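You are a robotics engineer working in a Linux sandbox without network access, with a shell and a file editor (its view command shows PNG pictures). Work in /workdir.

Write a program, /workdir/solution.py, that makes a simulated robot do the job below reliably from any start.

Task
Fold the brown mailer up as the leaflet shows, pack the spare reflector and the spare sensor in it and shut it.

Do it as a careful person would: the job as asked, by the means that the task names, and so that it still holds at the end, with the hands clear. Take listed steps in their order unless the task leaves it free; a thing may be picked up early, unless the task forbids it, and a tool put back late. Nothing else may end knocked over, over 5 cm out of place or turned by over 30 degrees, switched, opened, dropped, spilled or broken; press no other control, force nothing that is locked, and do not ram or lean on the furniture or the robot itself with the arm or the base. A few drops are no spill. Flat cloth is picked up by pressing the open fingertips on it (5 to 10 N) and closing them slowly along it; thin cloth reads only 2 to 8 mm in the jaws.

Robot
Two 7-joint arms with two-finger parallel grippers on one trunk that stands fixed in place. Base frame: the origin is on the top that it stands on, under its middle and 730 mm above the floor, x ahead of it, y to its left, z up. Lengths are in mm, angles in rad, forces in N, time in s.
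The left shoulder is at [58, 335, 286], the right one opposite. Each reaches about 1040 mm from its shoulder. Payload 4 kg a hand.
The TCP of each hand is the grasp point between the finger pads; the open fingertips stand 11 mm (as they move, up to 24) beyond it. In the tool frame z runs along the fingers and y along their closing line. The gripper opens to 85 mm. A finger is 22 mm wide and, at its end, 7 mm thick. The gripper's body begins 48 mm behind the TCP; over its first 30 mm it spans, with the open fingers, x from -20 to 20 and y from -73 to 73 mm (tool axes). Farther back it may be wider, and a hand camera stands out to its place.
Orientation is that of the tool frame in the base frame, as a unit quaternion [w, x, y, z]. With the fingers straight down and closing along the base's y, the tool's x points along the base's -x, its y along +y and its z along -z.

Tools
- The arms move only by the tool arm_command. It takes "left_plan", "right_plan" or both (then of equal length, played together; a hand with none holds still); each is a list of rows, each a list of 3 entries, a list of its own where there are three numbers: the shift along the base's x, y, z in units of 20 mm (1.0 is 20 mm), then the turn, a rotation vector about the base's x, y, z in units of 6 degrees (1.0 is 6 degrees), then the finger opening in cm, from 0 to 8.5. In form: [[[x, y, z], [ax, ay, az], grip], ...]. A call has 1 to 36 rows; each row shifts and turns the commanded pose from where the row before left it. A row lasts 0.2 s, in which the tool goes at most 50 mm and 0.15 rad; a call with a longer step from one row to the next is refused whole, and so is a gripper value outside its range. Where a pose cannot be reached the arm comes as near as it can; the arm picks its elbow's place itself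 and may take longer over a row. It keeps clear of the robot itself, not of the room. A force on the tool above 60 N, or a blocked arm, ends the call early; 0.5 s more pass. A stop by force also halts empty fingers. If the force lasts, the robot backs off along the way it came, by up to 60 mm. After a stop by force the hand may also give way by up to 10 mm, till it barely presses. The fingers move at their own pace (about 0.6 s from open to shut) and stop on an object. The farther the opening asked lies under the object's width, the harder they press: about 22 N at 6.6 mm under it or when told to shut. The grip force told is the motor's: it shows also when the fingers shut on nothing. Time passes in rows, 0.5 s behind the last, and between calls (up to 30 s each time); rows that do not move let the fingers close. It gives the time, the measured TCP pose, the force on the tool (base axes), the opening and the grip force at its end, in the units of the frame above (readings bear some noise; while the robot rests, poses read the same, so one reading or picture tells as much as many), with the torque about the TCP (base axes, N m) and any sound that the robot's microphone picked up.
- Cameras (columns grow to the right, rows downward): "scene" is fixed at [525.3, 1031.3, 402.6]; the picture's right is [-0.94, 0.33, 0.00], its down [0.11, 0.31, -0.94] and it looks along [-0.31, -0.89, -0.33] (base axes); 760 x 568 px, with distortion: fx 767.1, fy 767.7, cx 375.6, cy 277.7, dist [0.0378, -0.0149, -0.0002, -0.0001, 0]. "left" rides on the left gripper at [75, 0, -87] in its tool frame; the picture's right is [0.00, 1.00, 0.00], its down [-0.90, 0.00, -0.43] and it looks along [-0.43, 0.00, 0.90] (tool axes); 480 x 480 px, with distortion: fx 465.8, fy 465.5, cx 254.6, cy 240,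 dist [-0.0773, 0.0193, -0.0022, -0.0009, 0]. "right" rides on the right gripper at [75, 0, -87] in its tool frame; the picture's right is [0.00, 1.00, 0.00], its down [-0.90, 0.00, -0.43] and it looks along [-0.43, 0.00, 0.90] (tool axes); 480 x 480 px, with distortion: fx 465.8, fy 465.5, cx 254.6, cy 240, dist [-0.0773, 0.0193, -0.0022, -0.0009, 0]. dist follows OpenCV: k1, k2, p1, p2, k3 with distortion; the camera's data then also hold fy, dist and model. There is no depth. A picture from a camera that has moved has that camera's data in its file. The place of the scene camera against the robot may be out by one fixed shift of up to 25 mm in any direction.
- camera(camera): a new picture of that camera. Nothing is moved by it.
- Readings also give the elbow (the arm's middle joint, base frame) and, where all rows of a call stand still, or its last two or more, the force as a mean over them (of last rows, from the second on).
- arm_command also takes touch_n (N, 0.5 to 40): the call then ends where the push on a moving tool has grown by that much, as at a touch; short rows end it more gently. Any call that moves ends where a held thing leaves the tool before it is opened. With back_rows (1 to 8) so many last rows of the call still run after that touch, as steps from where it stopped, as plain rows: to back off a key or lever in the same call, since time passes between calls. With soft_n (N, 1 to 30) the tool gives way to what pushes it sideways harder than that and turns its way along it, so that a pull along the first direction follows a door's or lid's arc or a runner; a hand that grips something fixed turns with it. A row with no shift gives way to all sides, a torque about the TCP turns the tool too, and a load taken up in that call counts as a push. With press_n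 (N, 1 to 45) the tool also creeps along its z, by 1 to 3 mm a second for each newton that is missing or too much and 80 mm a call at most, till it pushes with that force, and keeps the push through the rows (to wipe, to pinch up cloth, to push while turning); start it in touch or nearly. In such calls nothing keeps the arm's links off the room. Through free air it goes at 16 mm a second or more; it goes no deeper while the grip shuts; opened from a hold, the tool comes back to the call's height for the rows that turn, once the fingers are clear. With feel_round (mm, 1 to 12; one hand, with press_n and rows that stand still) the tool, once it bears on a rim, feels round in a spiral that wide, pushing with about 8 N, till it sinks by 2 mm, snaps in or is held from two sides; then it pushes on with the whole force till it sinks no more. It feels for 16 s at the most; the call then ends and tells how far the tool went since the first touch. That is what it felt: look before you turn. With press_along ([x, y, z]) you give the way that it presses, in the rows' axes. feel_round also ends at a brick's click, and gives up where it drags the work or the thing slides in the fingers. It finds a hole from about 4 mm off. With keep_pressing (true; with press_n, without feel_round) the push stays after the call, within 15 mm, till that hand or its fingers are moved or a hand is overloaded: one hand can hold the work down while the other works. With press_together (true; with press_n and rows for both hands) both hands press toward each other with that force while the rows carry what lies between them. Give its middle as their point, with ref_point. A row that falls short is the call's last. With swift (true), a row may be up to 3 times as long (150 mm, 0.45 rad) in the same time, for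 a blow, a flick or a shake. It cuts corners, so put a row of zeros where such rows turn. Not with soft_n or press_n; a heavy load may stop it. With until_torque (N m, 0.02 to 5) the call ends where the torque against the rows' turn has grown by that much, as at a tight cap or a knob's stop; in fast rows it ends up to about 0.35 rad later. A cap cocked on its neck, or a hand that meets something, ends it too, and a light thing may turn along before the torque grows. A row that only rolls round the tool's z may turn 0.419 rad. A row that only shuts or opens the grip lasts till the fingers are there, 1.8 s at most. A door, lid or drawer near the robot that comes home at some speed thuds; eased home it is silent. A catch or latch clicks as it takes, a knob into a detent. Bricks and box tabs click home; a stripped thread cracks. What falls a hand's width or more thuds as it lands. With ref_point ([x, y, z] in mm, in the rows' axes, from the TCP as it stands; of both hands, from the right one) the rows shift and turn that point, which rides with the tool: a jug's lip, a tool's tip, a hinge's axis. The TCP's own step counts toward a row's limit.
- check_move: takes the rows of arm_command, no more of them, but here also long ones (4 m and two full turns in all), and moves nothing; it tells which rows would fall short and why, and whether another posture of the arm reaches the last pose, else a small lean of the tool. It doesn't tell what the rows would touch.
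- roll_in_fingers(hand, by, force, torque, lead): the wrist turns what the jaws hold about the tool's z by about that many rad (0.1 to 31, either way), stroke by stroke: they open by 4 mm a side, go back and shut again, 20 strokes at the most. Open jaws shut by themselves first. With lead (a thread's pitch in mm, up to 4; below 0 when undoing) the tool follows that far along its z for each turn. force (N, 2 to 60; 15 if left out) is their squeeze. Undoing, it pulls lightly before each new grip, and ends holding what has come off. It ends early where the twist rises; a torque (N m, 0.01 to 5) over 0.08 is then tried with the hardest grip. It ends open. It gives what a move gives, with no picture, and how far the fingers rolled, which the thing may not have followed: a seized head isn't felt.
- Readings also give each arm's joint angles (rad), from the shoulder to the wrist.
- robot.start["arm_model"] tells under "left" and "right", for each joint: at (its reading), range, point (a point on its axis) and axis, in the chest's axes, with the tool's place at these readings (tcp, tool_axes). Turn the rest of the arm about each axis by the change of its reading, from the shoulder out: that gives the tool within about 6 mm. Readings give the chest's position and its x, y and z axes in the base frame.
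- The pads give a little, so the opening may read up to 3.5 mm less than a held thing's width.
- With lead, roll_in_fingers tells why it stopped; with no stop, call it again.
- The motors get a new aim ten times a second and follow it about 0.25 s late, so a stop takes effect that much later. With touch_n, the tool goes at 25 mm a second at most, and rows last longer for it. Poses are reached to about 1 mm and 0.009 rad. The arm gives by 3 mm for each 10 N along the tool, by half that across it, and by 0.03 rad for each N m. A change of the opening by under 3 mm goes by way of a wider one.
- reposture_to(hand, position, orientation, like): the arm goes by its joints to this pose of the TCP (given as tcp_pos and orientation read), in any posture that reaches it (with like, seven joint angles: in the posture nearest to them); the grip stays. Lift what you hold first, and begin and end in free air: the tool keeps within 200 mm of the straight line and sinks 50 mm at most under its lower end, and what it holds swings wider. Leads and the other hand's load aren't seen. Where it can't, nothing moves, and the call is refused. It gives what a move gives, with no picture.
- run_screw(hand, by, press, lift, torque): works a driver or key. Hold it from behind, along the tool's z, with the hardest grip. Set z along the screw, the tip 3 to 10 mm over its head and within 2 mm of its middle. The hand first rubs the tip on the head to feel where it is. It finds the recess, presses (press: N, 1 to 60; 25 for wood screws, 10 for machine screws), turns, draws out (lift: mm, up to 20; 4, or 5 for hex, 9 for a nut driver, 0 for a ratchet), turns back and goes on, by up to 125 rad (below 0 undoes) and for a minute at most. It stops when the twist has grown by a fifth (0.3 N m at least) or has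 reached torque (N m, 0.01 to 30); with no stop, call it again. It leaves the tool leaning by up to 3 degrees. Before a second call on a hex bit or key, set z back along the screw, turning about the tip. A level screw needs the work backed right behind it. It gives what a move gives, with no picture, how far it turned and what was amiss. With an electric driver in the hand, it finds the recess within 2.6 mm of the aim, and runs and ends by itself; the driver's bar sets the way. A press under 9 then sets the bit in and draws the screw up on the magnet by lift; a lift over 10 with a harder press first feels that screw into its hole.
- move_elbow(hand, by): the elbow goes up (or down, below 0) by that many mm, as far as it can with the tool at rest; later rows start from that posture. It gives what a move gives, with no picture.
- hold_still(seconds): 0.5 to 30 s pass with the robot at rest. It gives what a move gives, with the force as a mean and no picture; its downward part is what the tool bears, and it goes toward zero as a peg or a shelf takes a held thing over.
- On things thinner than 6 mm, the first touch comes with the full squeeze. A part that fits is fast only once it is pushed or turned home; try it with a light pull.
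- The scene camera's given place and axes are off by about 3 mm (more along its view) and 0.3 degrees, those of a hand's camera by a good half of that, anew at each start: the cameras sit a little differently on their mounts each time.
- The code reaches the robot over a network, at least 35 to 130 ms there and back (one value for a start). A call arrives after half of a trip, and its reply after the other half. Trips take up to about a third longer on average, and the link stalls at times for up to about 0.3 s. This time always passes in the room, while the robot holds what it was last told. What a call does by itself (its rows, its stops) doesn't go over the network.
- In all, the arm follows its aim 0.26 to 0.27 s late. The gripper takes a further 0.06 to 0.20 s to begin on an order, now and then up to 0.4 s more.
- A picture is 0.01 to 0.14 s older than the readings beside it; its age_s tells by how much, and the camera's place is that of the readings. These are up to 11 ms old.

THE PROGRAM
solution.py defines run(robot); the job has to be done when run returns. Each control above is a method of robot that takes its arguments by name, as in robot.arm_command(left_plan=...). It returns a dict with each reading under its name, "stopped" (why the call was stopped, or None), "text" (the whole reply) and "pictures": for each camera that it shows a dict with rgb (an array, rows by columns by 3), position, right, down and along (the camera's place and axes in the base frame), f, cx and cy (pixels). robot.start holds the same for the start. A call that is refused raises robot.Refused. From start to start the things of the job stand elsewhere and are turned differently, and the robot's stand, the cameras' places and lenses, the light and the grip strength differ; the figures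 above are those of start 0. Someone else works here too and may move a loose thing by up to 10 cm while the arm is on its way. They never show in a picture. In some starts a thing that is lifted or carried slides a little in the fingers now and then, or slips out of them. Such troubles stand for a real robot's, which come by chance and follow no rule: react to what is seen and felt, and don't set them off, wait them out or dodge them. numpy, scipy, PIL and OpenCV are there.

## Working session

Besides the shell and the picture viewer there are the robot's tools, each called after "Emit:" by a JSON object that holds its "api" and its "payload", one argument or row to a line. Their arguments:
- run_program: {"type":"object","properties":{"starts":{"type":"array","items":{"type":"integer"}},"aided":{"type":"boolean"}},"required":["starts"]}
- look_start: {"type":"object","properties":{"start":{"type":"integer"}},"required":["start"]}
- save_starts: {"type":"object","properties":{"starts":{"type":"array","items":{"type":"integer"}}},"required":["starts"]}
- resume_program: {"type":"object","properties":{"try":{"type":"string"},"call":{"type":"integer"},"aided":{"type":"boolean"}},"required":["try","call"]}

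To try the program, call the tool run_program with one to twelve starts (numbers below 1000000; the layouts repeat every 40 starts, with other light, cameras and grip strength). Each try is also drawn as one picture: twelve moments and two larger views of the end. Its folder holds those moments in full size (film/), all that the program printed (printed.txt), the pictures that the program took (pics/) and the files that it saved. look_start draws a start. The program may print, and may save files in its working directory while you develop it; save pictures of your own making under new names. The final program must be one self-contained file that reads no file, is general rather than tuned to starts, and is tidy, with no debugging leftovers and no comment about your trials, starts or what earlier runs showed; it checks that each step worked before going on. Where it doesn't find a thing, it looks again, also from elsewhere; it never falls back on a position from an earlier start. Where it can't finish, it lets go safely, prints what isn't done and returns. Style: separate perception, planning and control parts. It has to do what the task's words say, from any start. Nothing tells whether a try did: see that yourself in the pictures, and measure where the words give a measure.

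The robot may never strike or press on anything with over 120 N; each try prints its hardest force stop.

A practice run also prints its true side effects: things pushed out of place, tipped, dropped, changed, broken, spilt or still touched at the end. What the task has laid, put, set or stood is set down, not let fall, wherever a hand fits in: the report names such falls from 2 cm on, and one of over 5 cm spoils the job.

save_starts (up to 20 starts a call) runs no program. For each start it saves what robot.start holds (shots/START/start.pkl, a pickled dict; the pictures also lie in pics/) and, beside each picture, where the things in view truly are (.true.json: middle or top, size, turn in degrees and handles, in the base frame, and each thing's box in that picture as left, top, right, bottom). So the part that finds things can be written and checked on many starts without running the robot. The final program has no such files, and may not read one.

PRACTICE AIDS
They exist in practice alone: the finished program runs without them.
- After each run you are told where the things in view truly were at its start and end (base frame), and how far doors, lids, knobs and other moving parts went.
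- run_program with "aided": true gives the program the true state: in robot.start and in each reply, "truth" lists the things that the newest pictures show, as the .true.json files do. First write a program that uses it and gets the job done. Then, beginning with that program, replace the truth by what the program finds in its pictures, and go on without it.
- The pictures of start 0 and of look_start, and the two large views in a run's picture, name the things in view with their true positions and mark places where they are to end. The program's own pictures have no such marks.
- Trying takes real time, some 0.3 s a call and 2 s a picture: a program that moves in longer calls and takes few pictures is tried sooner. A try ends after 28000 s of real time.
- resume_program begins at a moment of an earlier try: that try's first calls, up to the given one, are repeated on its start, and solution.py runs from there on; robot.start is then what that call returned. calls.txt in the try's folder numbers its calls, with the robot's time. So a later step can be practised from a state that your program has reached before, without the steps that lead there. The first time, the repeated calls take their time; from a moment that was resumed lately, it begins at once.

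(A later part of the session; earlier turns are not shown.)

```bash
cd /workdir && cat src/a_head.py src/a_model.py src/dbg.py src/c_plan.py
```

```text
"""Fold the flat brown mailer, pack the reflector and the sensor in it and shut it.

Parts: geometry (hand and mailer models), perception, control, planning, and the job's steps.
Lengths are in mm and angles in degrees. The mailer's own frame has u along its front wall,
v from the front wall toward the lid and z up; side +1 is the side of +u.
"""
from contextlib import suppress
from itertools import islice, product

import cv2
import numpy as np
from scipy.spatial.transform import Rotation

# ------------------------------------------------------------------------------------------
# Geometry
# ------------------------------------------------------------------------------------------

X, Y, UP = np.eye(3)
HANDS = ("left", "right")
HAND = {1: "left", -1: "right"}
SIDE = {"left": 1, "right": -1}
SHOULDER = {"left": np.array([60., 330., 286.]), "right": np.array([60., -330., 286.])}
UPPER_ARM, FOREARM, WRIST_BACK = 420.8, 314.4, 309.5
NEAREST, FARTHEST, MOST_BEND = 264, 715, 110
OPEN = 85


def vec(*values):
    return np.array(values, float)


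def unit(a):
    return a / np.linalg.norm(a)


def sin(angle):
    return np.sin(np.radians(angle))


def cos(angle):
    return np.cos(np.radians(angle))


def wrap(angle):
    return (angle + 180) % 360 - 180


def bearing(a):
    return np.degrees(np.arctan2(a[1], a[0]))


def heading(angle):
    return vec(cos(angle), sin(angle), 0)


def turn(axis, angle=1.0):
    """The rotation by |axis| * angle degrees about axis."""
    return cv2.Rodrigues(np.radians(angle) * np.asarray(axis, float))[0]


def turn_vector(rotation):
    return np.degrees(Rotation.from_matrix(rotation).as_rotvec())


def tool_frame(z, x):
    z = unit(z)
    x = unit(x - z * (x @ z))
    return np.column_stack([x, np.cross(z, x), z])


def tool(azimuth, forward=0.0, left=0.0):
    """Fingers down, the camera's side toward azimuth, the wrist leaning toward +x and +y."""
    return turn(vec(-left, forward, 0)) @ tool_frame(-UP, heading(azimuth))


def tool_angles(rotation):
    """The azimuth and the lean (a turn vector) of a tool frame."""
    axis = np.cross(-UP, rotation[:, 2])
    size = np.linalg.norm(axis)
    lean = axis * np.degrees(np.arctan2(size, -rotation[2, 2])) / max(size, 1e-9)
    return bearing(turn(-lean) @ rotation[:, 0]), lean


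def wrist_from_shoulder(hand, position, rotation):
    return position - WRIST_BACK * rotation[:, 2] - SHOULDER[hand]


def wrist_bend(hand, position, rotation):
    """The angle between the forearm and the fingers, with the elbow up."""
    wrist = wrist_from_shoulder(hand, position, rotation)
    reach = np.linalg.norm(wrist)
    along = np.clip((reach ** 2 + FOREARM ** 2 - UPPER_ARM ** 2) / (2 * reach * FOREARM), -1, 1)
    ahead, _, up = tool_frame(wrist, UP).T[[2, 1, 0]]
    return np.degrees(np.arccos((along * ahead - np.sqrt(1 - along ** 2) * up) @ rotation[:, 2]))


def tip_length(opening):
    """How far the fingertips stand beyond the TCP."""
    return np.sqrt(57.5 ** 2 - (opening / 2 - 5.5) ** 2) - 33


def tip_corners(opening, fingers=(1, -1)):
    """Corners of the fingertips in tool axes, from the point midway between the tips."""
    profile = ((10.5, 0.5, 0), (10.5, 6.5, 0), (11, 0, -1), (11, 7, -1), (8, 13, -6.5))
    return np.array([(k * x, f * (opening / 2 + y), z) for f in fingers for k in (1, -1) for x, y, z in profile])


def finger_parts(opening):
    """Convex bodies, in tool axes, that cover the two fingers and their links."""
    half, tip = opening / 2, tip_length(opening)
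    pad = ((11, half, tip), (11, half + 8, tip), (8, half + 14, tip - 6), (11, half, tip - 40), (13, half + 21, tip - 40))
    links = ((18, half - 2, tip - 40), (16, half + 24, tip - 38), (16, half + 40, tip - 52), (20, 8, -55), (20, 70, -55))
    return [np.array([(k * x, finger * y, z) for k in (1, -1) for x, y, z in part])
            for finger in (1, -1) for part in (pad, links)]


def tips_at(point, rotation, opening):
    """The waypoint that has the point midway between the fingertips."""
    return point - rotation[:, 2] * tip_length(opening), rotation, opening


def tips_against(point, direction, rotation, opening=0):
    """The waypoint at which the fingertips, coming along direction, just touch the plane through point."""
    lead = (tip_corners(opening) @ rotation.T @ direction).max()
    return tips_at(point - lead * direction, rotation, opening)


def tips_on(point, rotation, opening=0):
    return tips_against(point, -UP, rotation, opening)


def with_grip(waypoint, opening):
    return waypoint[0], waypoint[1], opening


def shifted(waypoint, shift):
    return waypoint[0] + shift, waypoint[1], waypoint[2]


def drawn_back(waypoint, distance):
    return shifted(waypoint, -distance * waypoint[1][:, 2])


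def mirrored(half):
    return half + [(-u, v) for u, v in half[::-1]]


def blank_panels():
    """For each panel: its parent, a point and the axis of its crease, and its outline on the flat blank."""
    panels = {
        "base": (None, (0, 0), (1, 0), mirrored([(108, -66.5), (108, 66.5)])),
        "front": ("base", (0, -66.5), (-1, 0), mirrored([(105.5, -129.5), (105.5, -66.5)])),
        "back": ("base", (0, 66.5), (1, 0), mirrored([(105.5, 66.5), (105.5, 129.5)])),
        "lid": ("back", (0, 129.5), (1, 0), mirrored([(97.5, 129.5), (97.5, 259.5)])),
        "tuck": ("lid", (0, 259.5), (1, 0), mirrored([(92.5, 259.5), (92.5, 298), (87, 310), (75, 315.5)])),
    }
    ear = [(104.5, 69.5), (163, 69.5), (167, 73.5), (167, 111.5), (142, 125), (104.5, 127.5)]
    wing = [(96.5, 131), (104, 132.5), (116, 138.5), (126, 148.5), (138, 165.5), (151, 186), (151, 233), (96.5, 252.5)]
    for side in (1, -1):
        for name, parent, crease, outline in (
                ("back ear", "back", 104.5, ear),
                ("front ear", "front", 104.5, [(u, -v) for u, v in ear[::-1]]),
                ("outer", "base", 108, [(108, -66.5), (114, -68), (171, -68), (171, 68), (114, 68), (108, 66.5)]),
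                ("top", ("outer", side), 171, [(171, -64), (178, -64), (178, 64), (171, 64)]),
                ("inner", ("top", side), 178, [(178, -64), (239, -61), (239, 61), (178, 64)]),
                ("wing", "lid", 96.5, wing)):
            panels[name, side] = parent, (side * crease, 0), (0, -side), [(side * u, v) for u, v in outline][::side]
    return {name: (parent, vec(*point, CARD / 2), vec(*axis, 0), np.array([(u, v, CARD / 2) for u, v in outline]))
            for name, (parent, point, axis, outline) in panels.items()}


CARD = 3.0
PANELS = blank_panels()


class Mailer:
    """Where the mailer's base lies ("x", "y", "yaw"), and by how much each panel is folded."""

    def __init__(self, values):
        self.values = {**dict.fromkeys(list(PANELS)[1:], 0.0), **values}
        self.origin = vec(self["x"], self["y"], 0)
        self.frame = turn(UP, self["yaw"])
        self.u, self.v = self.frame[:, 0], self.frame[:, 1]

    def __getitem__(self, name):
        return self.values[name]

    def changed(self, values):
        return Mailer({**self.values, **values})

    def point(self, u, v, z):
        return self.origin + self.frame @ vec(u, v, z)

    def tool(self, azimuth, forward=0.0, left=0.0):
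        """A tool frame as tool() gives it, with the front wall's side taken for +x."""
        return turn(UP, self["yaw"] - 90) @ tool(azimuth, forward, left)

    def placements(self):
        """For each panel, the rotation and shift that take it from the flat blank to its place."""
        placed = {"base": (self.frame, self.origin)}
        for name, (parent, point, axis, _) in list(PANELS.items())[1:]:
            rotation, shift = placed[parent]
            fold = turn(axis, self[name])
            placed[name] = rotation @ fold, shift + rotation @ (point - fold @ point)
        return placed

    def outlines(self):
        return {name: PANELS[name][3] @ rotation.T + shift for name, (rotation, shift) in self.placements().items()}

    def slabs(self):
        """For each panel, the corners of its lower face and then those of its upper face."""
        return {name: np.vstack([PANELS[name][3] + k * CARD / 2 * UP for k in (-1, 1)]) @ rotation.T + shift
                for name, (rotation, shift) in self.placements().items()}

    def inside(self):
        """The corners of the space that the packed items take."""
        return np.array([self.point(*corner) for corner in product((-85, 85), (-45, 55), (0, 25))])


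class Item:
    """A spare part: a block of that size whose middle stands over centre, its length along yaw."""

    SIZES = {"reflector": (80, 51, 17), "sensor": (68, 41, 21)}

    def __init__(self, name, centre, yaw):
        self.name, self.centre, self.yaw = name, vec(centre[0], centre[1], 0), yaw
        self.length, self.width, self.height = self.SIZES[name]

    def outline(self, margin=0.0, height=0.0):
        along = heading(self.yaw) * (self.length / 2 + margin)
        across = heading(self.yaw + 90) * (self.width / 2 + margin)
        return self.centre + height * UP + np.array([along + across, across - along, -along - across, along - across])


import sys, pickle, json, time
np.set_printoptions(precision=1, suppress=True, linewidth=200)
LOG=open('log.txt','w'); TRUTH={}; SEEN=[]; DBG_FIT=[]; NCALL=[-1]; NSHOT=[0]; CHEAT=False; RESUME=None; STOP=None
TN={'front':'front wall','back':'back wall','lid':'lid','tuck':'tuck flap'}; SHORT={'front':'F','back':'B','lid':'Lid','tuck':'T'}
for _s,_n in((1,'right'),(-1,'left')):
    for _a,_b,_c in(('front ear','front ear','fe'),('back ear','back ear','be'),('outer','outer wall','O'),('top','wall top','T'),('inner','inner wall','I'),('wing','lid wing','W')): TN[_a,_s]=_n+' '+_b; SHORT[_a,_s]=_n[0]+_c
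def dbg(*a): print(*a,file=LOG,flush=True)
def dbg_caller():
    f=sys._getframe(1)
    while f.f_code.co_name in('move','follow','both','travel','go','feel','picture','view','glance','look','dbg_move','dbg_note','dbg_seen','dbg_track','dbg_item','<dictcomp>','<listcomp>','<lambda>'): f=f.f_back
    return f"{f.f_code.co_name}:{f.f_lineno}"
LASTR={}
def dbg_note(r,camera=None):
    NCALL[0]+=1; LASTR.update({k:v for k,v in r.items() if k.endswith('_opening')})
    SEEN[:]=[t['name'] for t in r.get('truth',[])]
    for t in r.get('truth',[]): TRUTH[t['name']]=t
    if camera:
        NSHOT[0]+=1
        with open('shots.jsonl','a') as f: print(json.dumps(dict(camera=camera,at=dbg_caller(),truth=TRUTH,seen=SEEN,call=NCALL[0],opening=LASTR[camera+'_opening'])),file=f)
def dbg_true():
    t=TRUTH['brown mailer']; v=dict(x=t['centre'][0],y=t['centre'][1],yaw=t['yaw'])
    v.update({k:TRUTH['brown mailer '+n]['now'] for k,n in TN.items() if 'brown mailer '+n in TRUTH}); return v
LAST={}
def dbg_state():
    if 'brown mailer' not in TRUTH: return ''
    t=TRUTH['brown mailer']; v=dbg_true(); o=''
    for k in v:
        if abs(v[k]-LAST.get(k,0))>1.5: o+=f" {SHORT.get(k,k)}={v[k]:.0f}"; LAST[k]=v[k]
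    return o+(f" tilt{t['tilt']}" if t['tilt'] else '')
def dbg_move(s,filled):
    f=lambda v:','.join(f'{x:.0f}' for x in v); o=f"#{NCALL[0]} {dbg_caller()}"
    for h in filled:
        p,R=s.pose(h); j=s.reply[h+'_joint angles'][6]; e=p-filled[h][-1][0]; F=s.force(h)
        o+=f" {h[0]} {f(p)}"+(f" e{f(e)}" if abs(e).max()>2.5 else '')+(f" F{f(F)}" if abs(F).max()>2 else '')+f" g{s.opening(h):.0f}"+(f" j7={j}" if abs(j)>2.95 else '')+(f" EL{f(s.reply[h+'_elbow'])}" if abs(s.reply[h+'_elbow'][1])>370 else '')+(f" sw{s.swing(h):.0f}" if abs(s.swing(h))>45 else '')
    dbg(o.replace('-0,','0,').replace('-0 ','0 '),'|'+dbg_state(),s.reply['stopped'] or '',*[l[:200] for l in s.reply['text'].split('\n') if 'reach' in l or 'heard' in l])
def dbg_track(mailer,doubts,shift,n,eyes):
    with open('tracks.pkl','ab') as f: pickle.dump(dict(values=mailer.values,doubts=doubts,shift=shift,shots=list(range(NSHOT[0]-n,NSHOT[0])),mounts=eyes.mounts,gains=eyes.gains,at=dbg_caller()),f)
def dbg_seen(m,mis,doubts):
    o=f"SEEN#{NCALL[0]} {dbg_caller()} mis={mis:.3f} {m['x']:.1f},{m['y']:.1f},{m['yaw']:.1f} "+' '.join(f"{SHORT[k]}={m[k]:.0f}" for k in doubts or ())
    if 'brown mailer' in TRUTH:
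        v=dbg_true(); bad={k:v[k] for k in v if abs(wrap(v[k]-m[k]))>(1.6 if k in WORK_PLACE else 6)}
        if bad: o+=' OFF '+' '.join(f"{SHORT.get(k,k)}:{m[k]:.0f}/{v[k]:.0f}" for k in bad)
        if CHEAT: m=m.changed({k:x for k,x in bad.items() if abs(wrap(x-m[k]))>(2.5 if k in WORK_PLACE else 8)})
    dbg(o); return m
def dbg_item(it,*scores):
    o=f"ITEM#{NCALL[0]} {dbg_caller()} {it.name} {it.centre[:2]} {it.yaw:.0f} {[round(float(x),2) for x in scores]}"
    t=TRUTH.get('spare '+it.name)
    if t: o+=f" err {it.centre[:2]-vec(*t['centre'][:2])+(6.5*heading(t['yaw'])[:2] if it.name=='sensor' else 0)} {wrap(2*(it.yaw-t['yaw']))/2:.0f} z{t['centre'][2]} t{t['tilt']}"
    dbg(o)
def dbg_step(job,i,what):
    if RESUME:
        S=pickle.loads(RESUME)
        if i==0:
            job.mailer=Mailer(S['mailer']); job.items={n:Item(n,*x) for n,x in S['items'].items()}; job.bench=np.unpackbits(S['bench'],count=BENCH.points[...,0].size).reshape(BENCH.points.shape[:2])>0
            job.eyes.mounts,job.eyes.gains=S['eyes']; job.arms.aim,job.arms.grip=S['arms']; job.work=Mailer(S['work']); NCALL[0]=S['call']
        if i<S['step']: return True
    if STOP and i>=STOP: return True
    dbg(f"STEP {i} {what} call={NCALL[0]} clock={job.arms.reply.get('clock',0):.0f}")
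    if job.mailer: pickle.dump(dict(step=i,call=NCALL[0],mailer=job.mailer.values,work=job.work.values,items={n:(t.centre,t.yaw) for n,t in job.items.items()},bench=np.packbits(job.bench),eyes=(job.eyes.mounts,job.eyes.gains),arms=(job.arms.aim,job.arms.grip)),open(f'step{i}.pkl','wb'))

# ------------------------------------------------------------------------------------------
# Planning
# ------------------------------------------------------------------------------------------

WORK_PLACE = {"x": 280.0, "y": 0.0, "yaw": 90.0}
SLIDE = 100


def eased(hand, waypoint):
    """The waypoint, shifted level toward or from the shoulder till the arm is at ease there."""
    point, rotation, opening = waypoint
    wrist = wrist_from_shoulder(hand, point, rotation)
    outward = heading(bearing(wrist))
    point = point + max(np.sqrt(max(NEAREST ** 2 - wrist[2] ** 2, 0)) - wrist @ outward, 0) * outward
    for _ in range(30):
        if np.linalg.norm(wrist_from_shoulder(hand, point, rotation)) > FARTHEST or wrist_bend(hand, point, rotation) > MOST_BEND:
            point = point - 8 * outward
    return point, rotation, opening


def free_route(hand, start, goal, height=0, wound=0.0):
    """Waypoints up, over at that height or above, and down to goal. They turn the way that the last joint,
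    wound as far as given, allows, and keep within the arm's reach."""
    (p0, r0, _), (p1, r1, opening) = start, goal
    height = max(p0[2], p1[2], height)
    (az0, lean0), (az1, lean1) = tool_angles(r0), tool_angles(r1)
    out0, out1 = (bearing(wrist_from_shoulder(hand, p, r)) for p, r in ((p0, r0), (p1, r1)))
    twist = wrap(az1 - out1) - (wound + wrap(az0 - out0 - wound)) + out1 - out0
    path = []
    for k in np.linspace(0, 1, int(max(abs(twist) / 33, np.linalg.norm((p1 - p0)[:2]) / 130)) + 2):
        point, rotation = vec(*(p0 + k * (p1 - p0))[:2], height), turn(lean0 + k * (lean1 - lean0)) @ tool(az0 + k * twist)
        path.append(eased(hand, (point, rotation, opening if k else start[2])))
    return path + [goal]


def within_reach(hand, waypoint):
    wrist = wrist_from_shoulder(hand, *waypoint[:2])
    twist = wrap(tool_angles(waypoint[1])[0] - bearing(wrist))
    return NEAREST - 1 <= np.linalg.norm(wrist) <= FARTHEST and abs(twist) <= 150 and abs(bearing(wrist)) < 125


def hand_balls(waypoint):
    """Balls (x, y, z, radius) that cover the fingers, the gripper, its camera and the wrist."""
    position, rotation, opening = waypoint
    balls = [(0, k * y, z, radius) for k in (1, -1) for y, z, radius in
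             ((opening / 2 + 4, 8, 11), (opening / 2 + 8, -16, 13), (opening / 2 + 18, -42, 15), (58, -75, 15))]
    balls += [(0, 0, -z, 44) for z in range(110, 340, 45)]
    balls += [(82, 0, -97, 22), (58, 28, -152, 28), (58, -28, -152, 28), (-40, 0, -100, 20)]
    balls = np.array(balls, float)
    balls[:, :3] = balls[:, :3] @ rotation.T + position
    return balls


def gap(balls, others):
    distances = np.linalg.norm(balls[:, None, :3] - others[:, :3], axis=2)
    return (distances - balls[:, None, 3] - others[:, 3]).min()


def robot_balls():
    """Balls that cover the two arms' columns and the mast between them."""
    balls = [(x, y, z, 48 if z < 220 else 68) for x, y, _ in SHOULDER.values() for z in range(10, 320, 30)]
    balls += [(0, 0, 20, 52), (25, 0, 70, 40)] + [(-0.125 * z, 0, z, 32) for z in range(70, 700, 35)]
    return np.array(balls, float)


def obstacle_balls(mailer, items=()):
    """Balls on the robot's fixed parts, on what stands up of the mailer, and on these items."""
    points = [outline.mean(0) + k * (point - outline.mean(0)) for outline in mailer.outlines().values()
              for a, b in zip(outline, np.roll(outline, -1, 0))
              for point in np.linspace(a, b, int(np.linalg.norm(b - a) // 25) + 2) for k in (1, 0.6, 0.2)]
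    balls = [(*point, 3) for point in points if point[2] > 8]
    balls += [(*(item.centre + 10 * UP + k * item.length * heading(item.yaw)), item.width / 2)
              for item in items for k in (-0.3, 0, 0.3)]
    return np.vstack([robot_balls(), *balls])


class Crease:
    """A point on a crease whose panel lies along flat and folds toward rise; paths for shut fingers on it."""

    def __init__(self, point, flat, rise=UP):
        self.point, self.flat, self.rise = point, flat, rise

    def along(self, angle):
        return self.flat * cos(angle) + self.rise * sin(angle)

    def at(self, angle, radius):
        return self.point + radius * self.along(angle)

    def push(self, rotation, angle, radius):
        """The fingertips on the panel's outer face."""
        inward = self.along(angle + 90)
        return tips_against(self.at(angle, radius) - inward * CARD / 2, inward, rotation)

    def sweep(self, rotation, angles, radius):
        return [self.push(rotation, angle, radius) for angle in angles]

    def beside(self, rotation, distance, height):
        """The fingertips that far from the crease and that high above the bench."""
        return tips_on(vec(*(self.point + distance * self.flat)[:2], height), rotation)

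    def prop(self, rotation, angle, length, bite=0, under=20):
        """The fingers' side against the free edge of the rising panel."""
        return self.beside(rotation, length * cos(angle) + CARD / 2 * sin(angle) + 13 - bite,
                           max(1.5, CARD / 2 + length * sin(angle) - under))


def front_crease(mailer, u):
    return Crease(mailer.point(u, -66.5, CARD / 2), -mailer.v)


def front_pinch(mailer, u, azimuth):
    """The way in to the raised front wall, ending with the wall pinched."""
    crease, rotation = front_crease(mailer, u), mailer.tool(azimuth, 20)
    path = [tips_at(crease.at(angle, 38), rotation, opening) for angle, opening in ((48, 60), (58, 40), (66, 20), (70, 0))]
    return [drawn_back(path[0], 35)] + path


def carried(waypoint, mailer, goal):
    """The waypoint of a hand that holds the mailer, once the mailer has come to goal."""
    rotation = goal.frame @ mailer.frame.T
    return goal.origin + rotation @ (waypoint[0] - mailer.origin), rotation @ waypoint[1], waypoint[2]


def front_lift(mailer, u, frame):
    """The two strokes in which the fingers' narrow side raises the flat front wall by its edge: a short one by
    friction, and a long one from below."""
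    crease, rotation = front_crease(mailer, u), mailer.tool(*frame)
    short = ((0, -7, -5), (0, -7, 3), (0, -7, 3), (0, 10, 3), (10, 13, 3), (20, 15, 3), (30, 15, 4))
    long = ((0, -3, -22), (0, -10, -14), (0, -10, -2), (10, 10, 9), (20, 10, 10), (32, 10, 13), (45, 9, 16), (57, 7, 18),
            (68, 5, 18), (80, 3, 18))
    return [[crease.beside(rotation, 63 * cos(angle) + 11 - bite, 63 * sin(angle) - under) for angle, bite, under in stroke]
            for stroke in (short, long)]


def plan_handles(mailer, goal):
    """Ways to raise the front wall and carry the blank to goal by it, the best first. Each gives the lifting
    hand's side, its place along the wall, its frame for the lift, its azimuth for the pinch, and the place and
    frame of the pinning hand."""
    fixed, options = robot_balls(), []
    for side, u, azimuth, lean in product((1, -1), (40, 10, -40, 70, -70), (-90, 90), (0, -10, 10)):
        _, lift = front_lift(mailer, side * u, (0, 0, side * lean))
        pinch = front_pinch(mailer, side * u, side * azimuth)[-1]
        poses = [lift[2], lift[-1], pinch]
        if not all(within_reach(HAND[side], pose) for pose in poses + [carried(pinch, mailer, goal)]):
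            continue
        lifter = np.vstack([hand_balls(pose) for pose in poses])
        if gap(lifter, fixed) < 12:
            continue
        for pin_u, pin_v, pin_azimuth, pin_lean in product((0, -20, -45, -80), (45, 20), (180, -78, 0), (0, 12)):
            place, frame = (side * (u + pin_u), pin_v, CARD), (side * pin_azimuth, pin_lean)
            pin = tips_on(mailer.point(*place), mailer.tool(*frame), OPEN)
            if abs(place[0]) > 110 or not within_reach(HAND[-side], pin):
                continue
            room = min(gap(hand_balls(pin), fixed), gap(hand_balls(pin), lifter))
            if room > 10:
                cost = (abs(lean) + pin_lean + abs(u - 40) / 8 + abs(pin_u) / 4 + (azimuth > 0) * 5
                        + (pin_azimuth != 180) * 6 + max(0, 25 - room) - side)
                options.append((cost, side, side * u, (0, 0, side * lean), side * azimuth, place, frame))
    return [option[1:] for option in sorted(options, key=lambda option: option[0])]


def between(mailer, goal, share):
    values = {name: mailer[name] + share * (goal[name] - mailer[name]) for name in ("x", "y")}
    return mailer.changed({**values, "yaw": mailer["yaw"] + share * wrap(goal["yaw"] - mailer["yaw"])})


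def work_area(stations):
    """How far each cell lies from all that the flat blank sweeps on its way through the stations and from
    where the fingers work round it at the last."""
    flat = [Mailer({name: station[name] for name in WORK_PLACE}) for station in stations]
    flat.append(flat[-1].changed({"x": flat[-1]["x"] + SLIDE}))
    swept = [outline for a, b in zip(flat, flat[1:]) for share in np.linspace(0, 1, 12)
             for outline in between(a, b, share).outlines().values()]
    swept.append([flat[-2].point(u, v, 0) for u, v in ((268, -20), (268, 45), (195, 120), (-195, 120), (-268, 45), (-268, -20))])
    return cv2.distanceTransform(1 - BENCH.fill(swept), cv2.DIST_L2, 5) * BENCH.cell


def room_for(item, distances):
    """The least of the distances under the item."""
    under = BENCH.fill([item.outline()]) > 0
    return distances[under].min() if under.any() else 0.0


class Grasp:
    """A hand's hold on an item: across its width, the wrist leaning along its length toward the camera.
    The hand may come skewed, offset along the item, or aside, so that the closing fingers slide the item."""

    def __init__(self, hand, item, half_turn, lean, skew=0, offset=0, aside=0):
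        self.hand, self.item, self.half_turn, self.lean = hand, item, half_turn, lean
        self.skew, self.offset, self.aside = skew, offset, aside

    def pose(self, centre, azimuth, opening):
        """The waypoint for the item standing at centre with its length along azimuth."""
        rotation = turn(UP, azimuth) @ tool(0, self.lean)
        point = centre + self.offset * heading(azimuth) + 3 * UP + 6 * rotation[:, 2] * (1, 1, 0)
        return with_grip(tips_on(point, rotation, self.item.width), opening)

    def pick(self):
        azimuth = self.item.yaw + self.half_turn
        opening = min(OPEN, self.item.width + 26 + 2 * abs(self.aside))
        return self.pose(self.item.centre + self.aside * heading(azimuth + 90), azimuth + self.skew, opening)

    def hover(self):
        return drawn_back(self.pick(), 70)

    def put(self, centre, azimuth):
        return self.pose(centre, azimuth, self.item.width - 8)


def plan_grasps(item, obstacles, bench, leans):
    """Holds on the item that the hands can take, the best first."""
    options, spare = [], (OPEN - item.width) / 2 - 5
    for hand, half_turn, lean, skew, offset, aside in product(HANDS, (0, 180), leans, (0, 12, -12, 22, -22), (0, 15),
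                                                              (0, spare, -spare)):
        grasp = Grasp(hand, item, half_turn, lean, skew, offset, aside)
        pick = grasp.pick()
        if abs(aside) + abs(skew) > spare + 12 or not all(within_reach(hand, pose) for pose in (pick, grasp.hover(), shifted(pick, 35 * UP))):
            continue
        balls = hand_balls(pick)
        room = gap(balls, obstacles)
        if room > 5:
            columns, rows = np.clip(BENCH.cells(balls).astype(int), 0, np.array(bench.shape[::-1]) - 1).T
            awkward = abs(lean) * (2 if lean < 0 else 1) + 2.5 * abs(skew) + offset + 1.5 * abs(aside)
            across = max(0, -SIDE[hand] * item.centre[1])
            options.append((awkward + across / 4 + 2 * (~bench[rows, columns]).sum() + 2 * max(0, 25 - room), grasp))
    return [grasp for _, grasp in sorted(options, key=lambda option: option[0])]


def plan_spots(item, free, work, side):
    """Places on that side of the work place where the item can wait, its length pointing ahead; the best first."""
    wanted = vec(265, work["y"] + side * 320, 0)
    spots = [Item(item.name, (x, work["y"] + side * y), 0) for x in range(190, 420, 15) for y in range(230, 560, 15)]
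    spots = [spot for spot in spots if room_for(spot, free) > 18]
    return sorted(spots, key=lambda spot: np.linalg.norm(spot.centre - wanted))


def way_to_spot(grasp, spot, height=35):
    """The way of the lifted item from where it lies to above the spot."""
    start = shifted(with_grip(grasp.pick(), grasp.item.width - 8), height * UP)
    return free_route(grasp.hand, start, shifted(grasp.put(spot.centre, spot.yaw), height * UP))[:-1]


def slot_in(mailer, item, side):
    return mailer.point(side * (60 - 0.55 * item.width), 5, CARD)


def way_to_slot(grasp, mailer, side):
    """The way of the lifted item: low to the mailer's side, then over the side wall to above its slot."""
    azimuth, near = mailer["yaw"] - 90, np.sign((grasp.item.centre - mailer.origin) @ mailer.u)
    gate = Item(grasp.item.name, mailer.point(near * 215, -12, 0), azimuth)
    low, slot = way_to_spot(grasp, gate), grasp.put(slot_in(mailer, grasp.item, side), azimuth)
    over = shifted(slot, 84 * UP)
    high = (vec(*low[-1][0][:2], over[0][2]), *over[1:])
    return low + [high, shifted(over, -8 * mailer.v), over]


def way_is_free(hand, way, obstacles):
    return all(within_reach(hand, pose) and gap(hand_balls(pose), obstacles) > 5 for pose in way)
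```

```bash
cd /workdir && sed -n 250,352p src/e_job.py; cat src/c_control.py
```

```text
        try:
            step()
        except StepFailed:
            self.hands_off()
            self.find(name)
            raise

    def clear_away(self, name):
        """Moves the item aside if it lies where the mailer is to be folded."""
        item, stations = self.items[name], [self.mailer, self.work]
        if room_for(item, work_area(stations)) < 10 or abs(item.centre[1] - self.work["y"]) < 255:
            self.with_search(name, lambda: self.transfer(name, lambda item: self.plan_parking(item, stations)))

    def is_packed(self, name):
        corners = (self.items[name].outline() - self.mailer.origin) @ self.mailer.frame
        return abs(corners[:, 0]).max() < 92 and abs(corners[:, 1] - 6).max() < 61

    def pack(self, name):
        others = [self.items[other] for other in self.items if other != name and self.is_packed(other)]
        offset = (others[0] if others else self.items[name]).centre - self.mailer.origin
        side = np.sign(offset @ self.mailer.u) * (-1 if others else 1)

        def step():
            if not any(self.plan_packing(self.items[name], self.mailer, side)):
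                self.transfer(name, lambda item: self.plan_parking(item, [self.mailer]))
            self.transfer(name, lambda item: self.plan_packing(item, self.mailer, side))
            require(self.is_packed(name), f"the {name} does not lie well inside")

        if not self.is_packed(name):
            self.with_search(name, step)


class Folder(Surveyor):
    """Folds the blank up into an open box."""

    def raise_edge(self, hand, rotation, crease, length, bite=13):
        """Lifts a flat panel by its edge: first a little by friction, then from below to nearly upright."""
        def at(distance, z):
            return crease.beside(rotation, distance + 7, z)

        self.arms.travel({hand: at(length + 7, 5)}, 130)
        self.follow(hand, [at(length + beyond, -3) for beyond in (7, 7, 3 - bite)], 4)
        self.follow(hand, [at(length * cos(angle) - depth, length * sin(angle) - 3)
                           for angle, depth in ((7, bite), (15, bite), (30, min(bite, 11)), (42, min(bite, 11)))], 4)
        self.follow(hand, [at(length + 3, 22), at(length + 16, 14), at(length + 16, 2)], 12)
        stations = ((10, 8, 12), (20, 8, 12), (32, 8, 14), (45, 6, 17), (57, 3, 20), (68, 0, 20), (80, 0, 20))
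        self.follow(hand, [crease.prop(rotation, angle, length, *rest) for angle, *rest in stations], 12)

    def ease_back(self, hand, rotation, crease, length):
        self.follow(hand, [crease.prop(rotation, angle, length + 3) for angle in (68, 55, 40, 20)], 12)

    def at_work_place(self):
        return np.linalg.norm(self.mailer.origin - self.work.origin) < 15 and abs(wrap(self.mailer["yaw"] - 90)) < 5

    def fetch_blank(self):
        """Raises the front wall and carries the blank by it to the work place. Returns the side of the hand."""
        for hand in HANDS:
            self.arms.go_home(hand)
        self.both(lambda side: [shifted(self.arms.here(HAND[side]), -150 * UP)])
        for side, u, lifting, azimuth, place, frame in plan_handles(self.mailer, self.work)[:25]:
            hand, pin = HAND[side], tips_on(self.mailer.point(*place), self.mailer.tool(*frame), OPEN)
            goals = {hand: self.look_pose(side), HAND[-side]: shifted(pin, 150 * UP)}
            paths = self.arms.routes(goals)
            paths[HAND[-side]] += [pin]
            paths[hand] += still(1) + front_lift(self.mailer, u, lifting)[1][2::7]
            if self.arms.reaches(paths):
                break
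        else:
            raise StepFailed("the hands cannot get at the front wall")
        dbg("handle", side, u, lifting, azimuth, place, frame)  #DBG
        self.arms.travel(goals)
        self.pin(HAND[-side], place, frame, 42)
        expected = self.mailer
        self.glance([side])
        require(np.linalg.norm(self.mailer.point(*place) - expected.point(*place)) < 20, "the blank has been moved")
        if self.mailer["front"] < 31:
            short, long = front_lift(self.mailer, u, lifting)
            self.arms.travel({hand: short[0]}, 130)
            self.follow(hand, short[1:], 4)
            self.follow(hand, long, 8)
            self.ease_back(hand, long[0][1], front_crease(self.mailer, u), 63)
            self.look([side], {"front": 36}, 8)
            require(self.mailer["front"] > 30, "the front wall did not rise")
        path = front_pinch(self.mailer, u, azimuth)
        self.arms.travel({hand: path[0]})
        self.follow(hand, path[1:] + still(3), 8)
        self.require_pinch(hand, "front wall")
        self.arms.travel({HAND[-side]: (self.work.point(-side * 120, 40, 160), self.work.tool(180), None)})
        self.arms.follow(hand, [carried(path[-1], self.mailer, self.work)] + still(2), 9, spin=1.8)
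        self.mailer = self.mailer.changed(WORK_PLACE)
        self.require_pinch(hand, "front wall")
        return side

    def fold_front_wall(self):
        """Brings the blank to the work place and creases the front wall so far that it stays upright."""
        side = 1 if self.at_work_place() and self.mailer["front"] > 28 else self.fetch_blank()
        hand = HAND[side]
        self.pin(HAND[-side], (-side * 15, 50, CARD), (side * 180, -10))
        pose = with_grip(self.arms.here(hand), 60)
        self.follow(hand, [pose] * 3 + [shifted(drawn_back(pose, 35), -15 * self.mailer.v)])
        upright, leaning = self.mailer.tool(-side * 90), self.mailer.tool(-side * 90, 20, side * 5)
        self.look([side], {"front": 36}, 15)
        require(self.at_work_place() and self.mailer["front"] > 25, "the blank has not come to the work place")

# ------------------------------------------------------------------------------------------
# Control
# ------------------------------------------------------------------------------------------


class StepFailed(Exception):
    """A step did not come out as it should."""


class Arms:
    """Takes the hands through waypoints (position, rotation, opening); None keeps an entry as it is."""

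    ROWS = 36
    CRUISE = 150
    HOME = [1.05, 0.2, 1.03, 1.65, -0.17, 1.39, 0.0]

    def __init__(self, robot):
        self.robot = robot
        self.reply = robot.start
        self.aim = {hand: self.pose(hand) for hand in HANDS}
        self.grip = {hand: float(np.clip(self.opening(hand), 0, OPEN)) for hand in HANDS}
        self.clicks = 0
        dbg_note(robot.start)  #DBG

    def pose(self, hand):
        w, x, y, z = self.reply[hand + "_orientation"]
        return vec(*self.reply[hand + "_tcp_pos"]), Rotation.from_quat([x, y, z, w]).as_matrix()

    def force(self, hand):
        return vec(*self.reply[hand + "_contact_force"])

    def opening(self, hand):
        return self.reply[hand + "_opening"]

    def swing(self, hand):  #DBG
        outward = heading(bearing(wrist_from_shoulder(hand, *self.pose(hand))) + SIDE[hand] * 90)  #DBG
        return (self.reply[hand + "_elbow"] - SHOULDER[hand]) @ outward  #DBG

    def elbow_sticks_out(self, hand, goal):
        """Whether the elbow stands outward of the wrist, and would come outward of the shoulder at goal."""
        now, then = (bearing(wrist_from_shoulder(hand, *pose[:2])) for pose in (self.here(hand), goal))
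        elbow = self.reply[hand + "_elbow"] - SHOULDER[hand]
        return SIDE[hand] * (turn(UP, -now) @ elbow)[1] > 20 and SIDE[hand] * (turn(UP, then - now) @ elbow)[1] > 0

    def here(self, hand):
        return (*self.aim[hand], self.grip[hand])

    def picture(self, camera):
        reply = self.robot.camera(camera=camera)
        dbg_note(reply, camera)  #DBG
        return reply["pictures"][camera]

    def _rows(self, paths, speed, spin):
        """Rows for each hand, the waypoint that each row leads to, and the waypoints filled in."""
        rows, filled, owner = {hand: [] for hand in paths}, {hand: [] for hand in paths}, []
        for i in range(max(map(len, paths.values()))):
            steps = {}
            for hand, path in paths.items():
                last = filled[hand][-1] if i else self.here(hand)
                new = [old if entry is None else entry for entry, old in zip(path[min(i, len(path) - 1)], last)]
                filled[hand].append(new)
                steps[hand] = new[0] - last[0], turn_vector(new[1] @ last[1].T), new[2]
            count = int(max(1, *(np.ceil(max(np.linalg.norm(shift) / speed, np.linalg.norm(twist) / spin))
                                 for shift, twist, _ in steps.values())))
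            for hand, (shift, twist, opening) in steps.items():
                rows[hand] += [[(shift / count / 20).tolist(), (twist / count / 6).tolist(), opening / 10]] * count
            owner += [i] * count
        return rows, owner, filled

    def move(self, paths, speed=45, spin=8, carrying=False, **options):
        """Plays the paths together, at speed mm and spin degrees a row. Tells whether they ran to their end."""
        rows, owner, filled = self._rows(paths, speed, spin)
        for first in range(0, len(owner), self.ROWS):
            plans = {hand + "_plan": rows[hand][first:first + self.ROWS] for hand in paths}
            self.reply = self.robot.arm_command(**plans, **options)
            self.clicks += sum(line.count("click") for line in self.reply["text"].split("\n") if "heard" in line)
            stopped, short = self.reply["stopped"], "out of reach" in self.reply["text"]
            dbg_note(self.reply)  #DBG
            if stopped or short:
                break
        dbg_move(self, filled)  #DBG
        for hand in paths:
            self.aim[hand] = self.pose(hand) if stopped or short else tuple(filled[hand][-1][:2])
            self.grip[hand] = filled[hand][-1][2]
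        if stopped and "left the tool" in stopped and not carrying:
            row = first + int(stopped.split("row ")[1].split()[0].strip(":")) - 1
            rest = owner[min(row, len(owner) - 1)]
            return self.move({hand: filled[hand][rest:] for hand in paths}, speed, spin, **options)
        return not stopped and not short

    def follow(self, hand, path, speed=45, spin=8, **options):
        return self.move({hand: path}, speed, spin, **options)

    def feel(self, hand, shift, force, speed=5):
        """Goes straight on by shift, or till the tool meets that force. Returns how far it went."""
        (position, rotation), length = self.aim[hand], np.linalg.norm(shift)
        if self.follow(hand, [(position + shift, None, None)], speed, carrying=True, touch_n=force):
            return length
        gone = (self.pose(hand)[0] - position) @ shift / length
        if "row's line" in (self.reply["stopped"] or ""):
            self.aim[hand] = position + gone * shift / length, rotation
        return gone

    def trouble(self):
        return self.reply["stopped"] or "out of reach"

    def route(self, hand, goal, height=CRUISE):
        wound = -SIDE[hand] * np.degrees(self.reply[hand + "_joint angles"][6])
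        return free_route(hand, self.here(hand), goal, height, wound)

    def routes(self, goals, height=CRUISE):
        """Routes of equal length for these hands, so that they come down together."""
        paths = {hand: self.route(hand, goal, height) for hand, goal in goals.items()}
        length = max(map(len, paths.values()))
        for path in paths.values():
            path[-1:-1] = [path[-2]] * (length - len(path))
        return paths

    def travel(self, goals, height=CRUISE):
        """Goes through free air to a waypoint for each hand, and comes to rest there. What the readings then
        show of a lasting offset is taken into the aim."""
        def go():
            return self.move({hand: path + path[-1:] * 3 for hand, path in self.routes(goals, height).items()}, spin=8.4)

        for hand, goal in goals.items():
            if self.elbow_sticks_out(hand, goal):
                self.go_home(hand)
        if not go():
            for hand in [hand for hand in goals if f"{hand} hand out of reach" in self.reply["text"]]:
                self.go_home(hand)
            if self.reply["stopped"] or not go():
                raise StepFailed(f"a hand did not get to its place ({self.trouble()})")
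        for hand in goals:
            self.aim[hand] = 0.7 * self.aim[hand][0] + 0.3 * self.pose(hand)[0], self.aim[hand][1]

    def go_home(self, hand):
        """Brings the arm by its joints, high over the bench, into a plain posture with the elbow tucked in."""
        position, rotation, opening = self.here(hand)
        lifted = eased(hand, (vec(*position[:2], max(position[2], 330)), rotation, opening))
        if not self.follow(hand, [lifted]) and self.reply["stopped"]:
            raise StepFailed(f"the {hand} hand cannot rise ({self.trouble()})")
        with suppress(self.robot.Refused):
            self.reply = self.robot.reposture_to(hand=hand, position=[420, SIDE[hand] * 250, 330],
                                                 orientation=[0, 1, 0, 0], like=self.HOME)
            dbg_note(self.reply); dbg("REPOSTURE", hand, self.pose(hand)[0], "sw%.0f" % self.swing(hand), self.reply["stopped"])  #DBG
            self.aim[hand] = self.pose(hand)

    def draw_in(self):
        """Draws hands that stand far out in along their own arms, where nothing can be in the way."""
        for hand in HANDS:
            position, rotation, _ = self.here(hand)
            if SIDE[hand] * position[1] > 400:
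                near = SHOULDER[hand] * (1, 1, 0) + 230 * heading(bearing(position - SHOULDER[hand])) + 400 * UP
                self.follow(hand, [(near, rotation, None)], 35)

    def reaches(self, paths):
        """Asks the robot whether the hands can go along these paths together."""
        rows, _, _ = self._rows(paths, 1000, 90)
        try:
            reply = self.robot.check_move(**{hand + "_plan": rows[hand] for hand in paths})
        except self.robot.Refused:
            return False
        NCALL[0] += 1; dbg("check", *paths, reply["text"][:200])  #DBG
        return "short" not in reply["text"]
```

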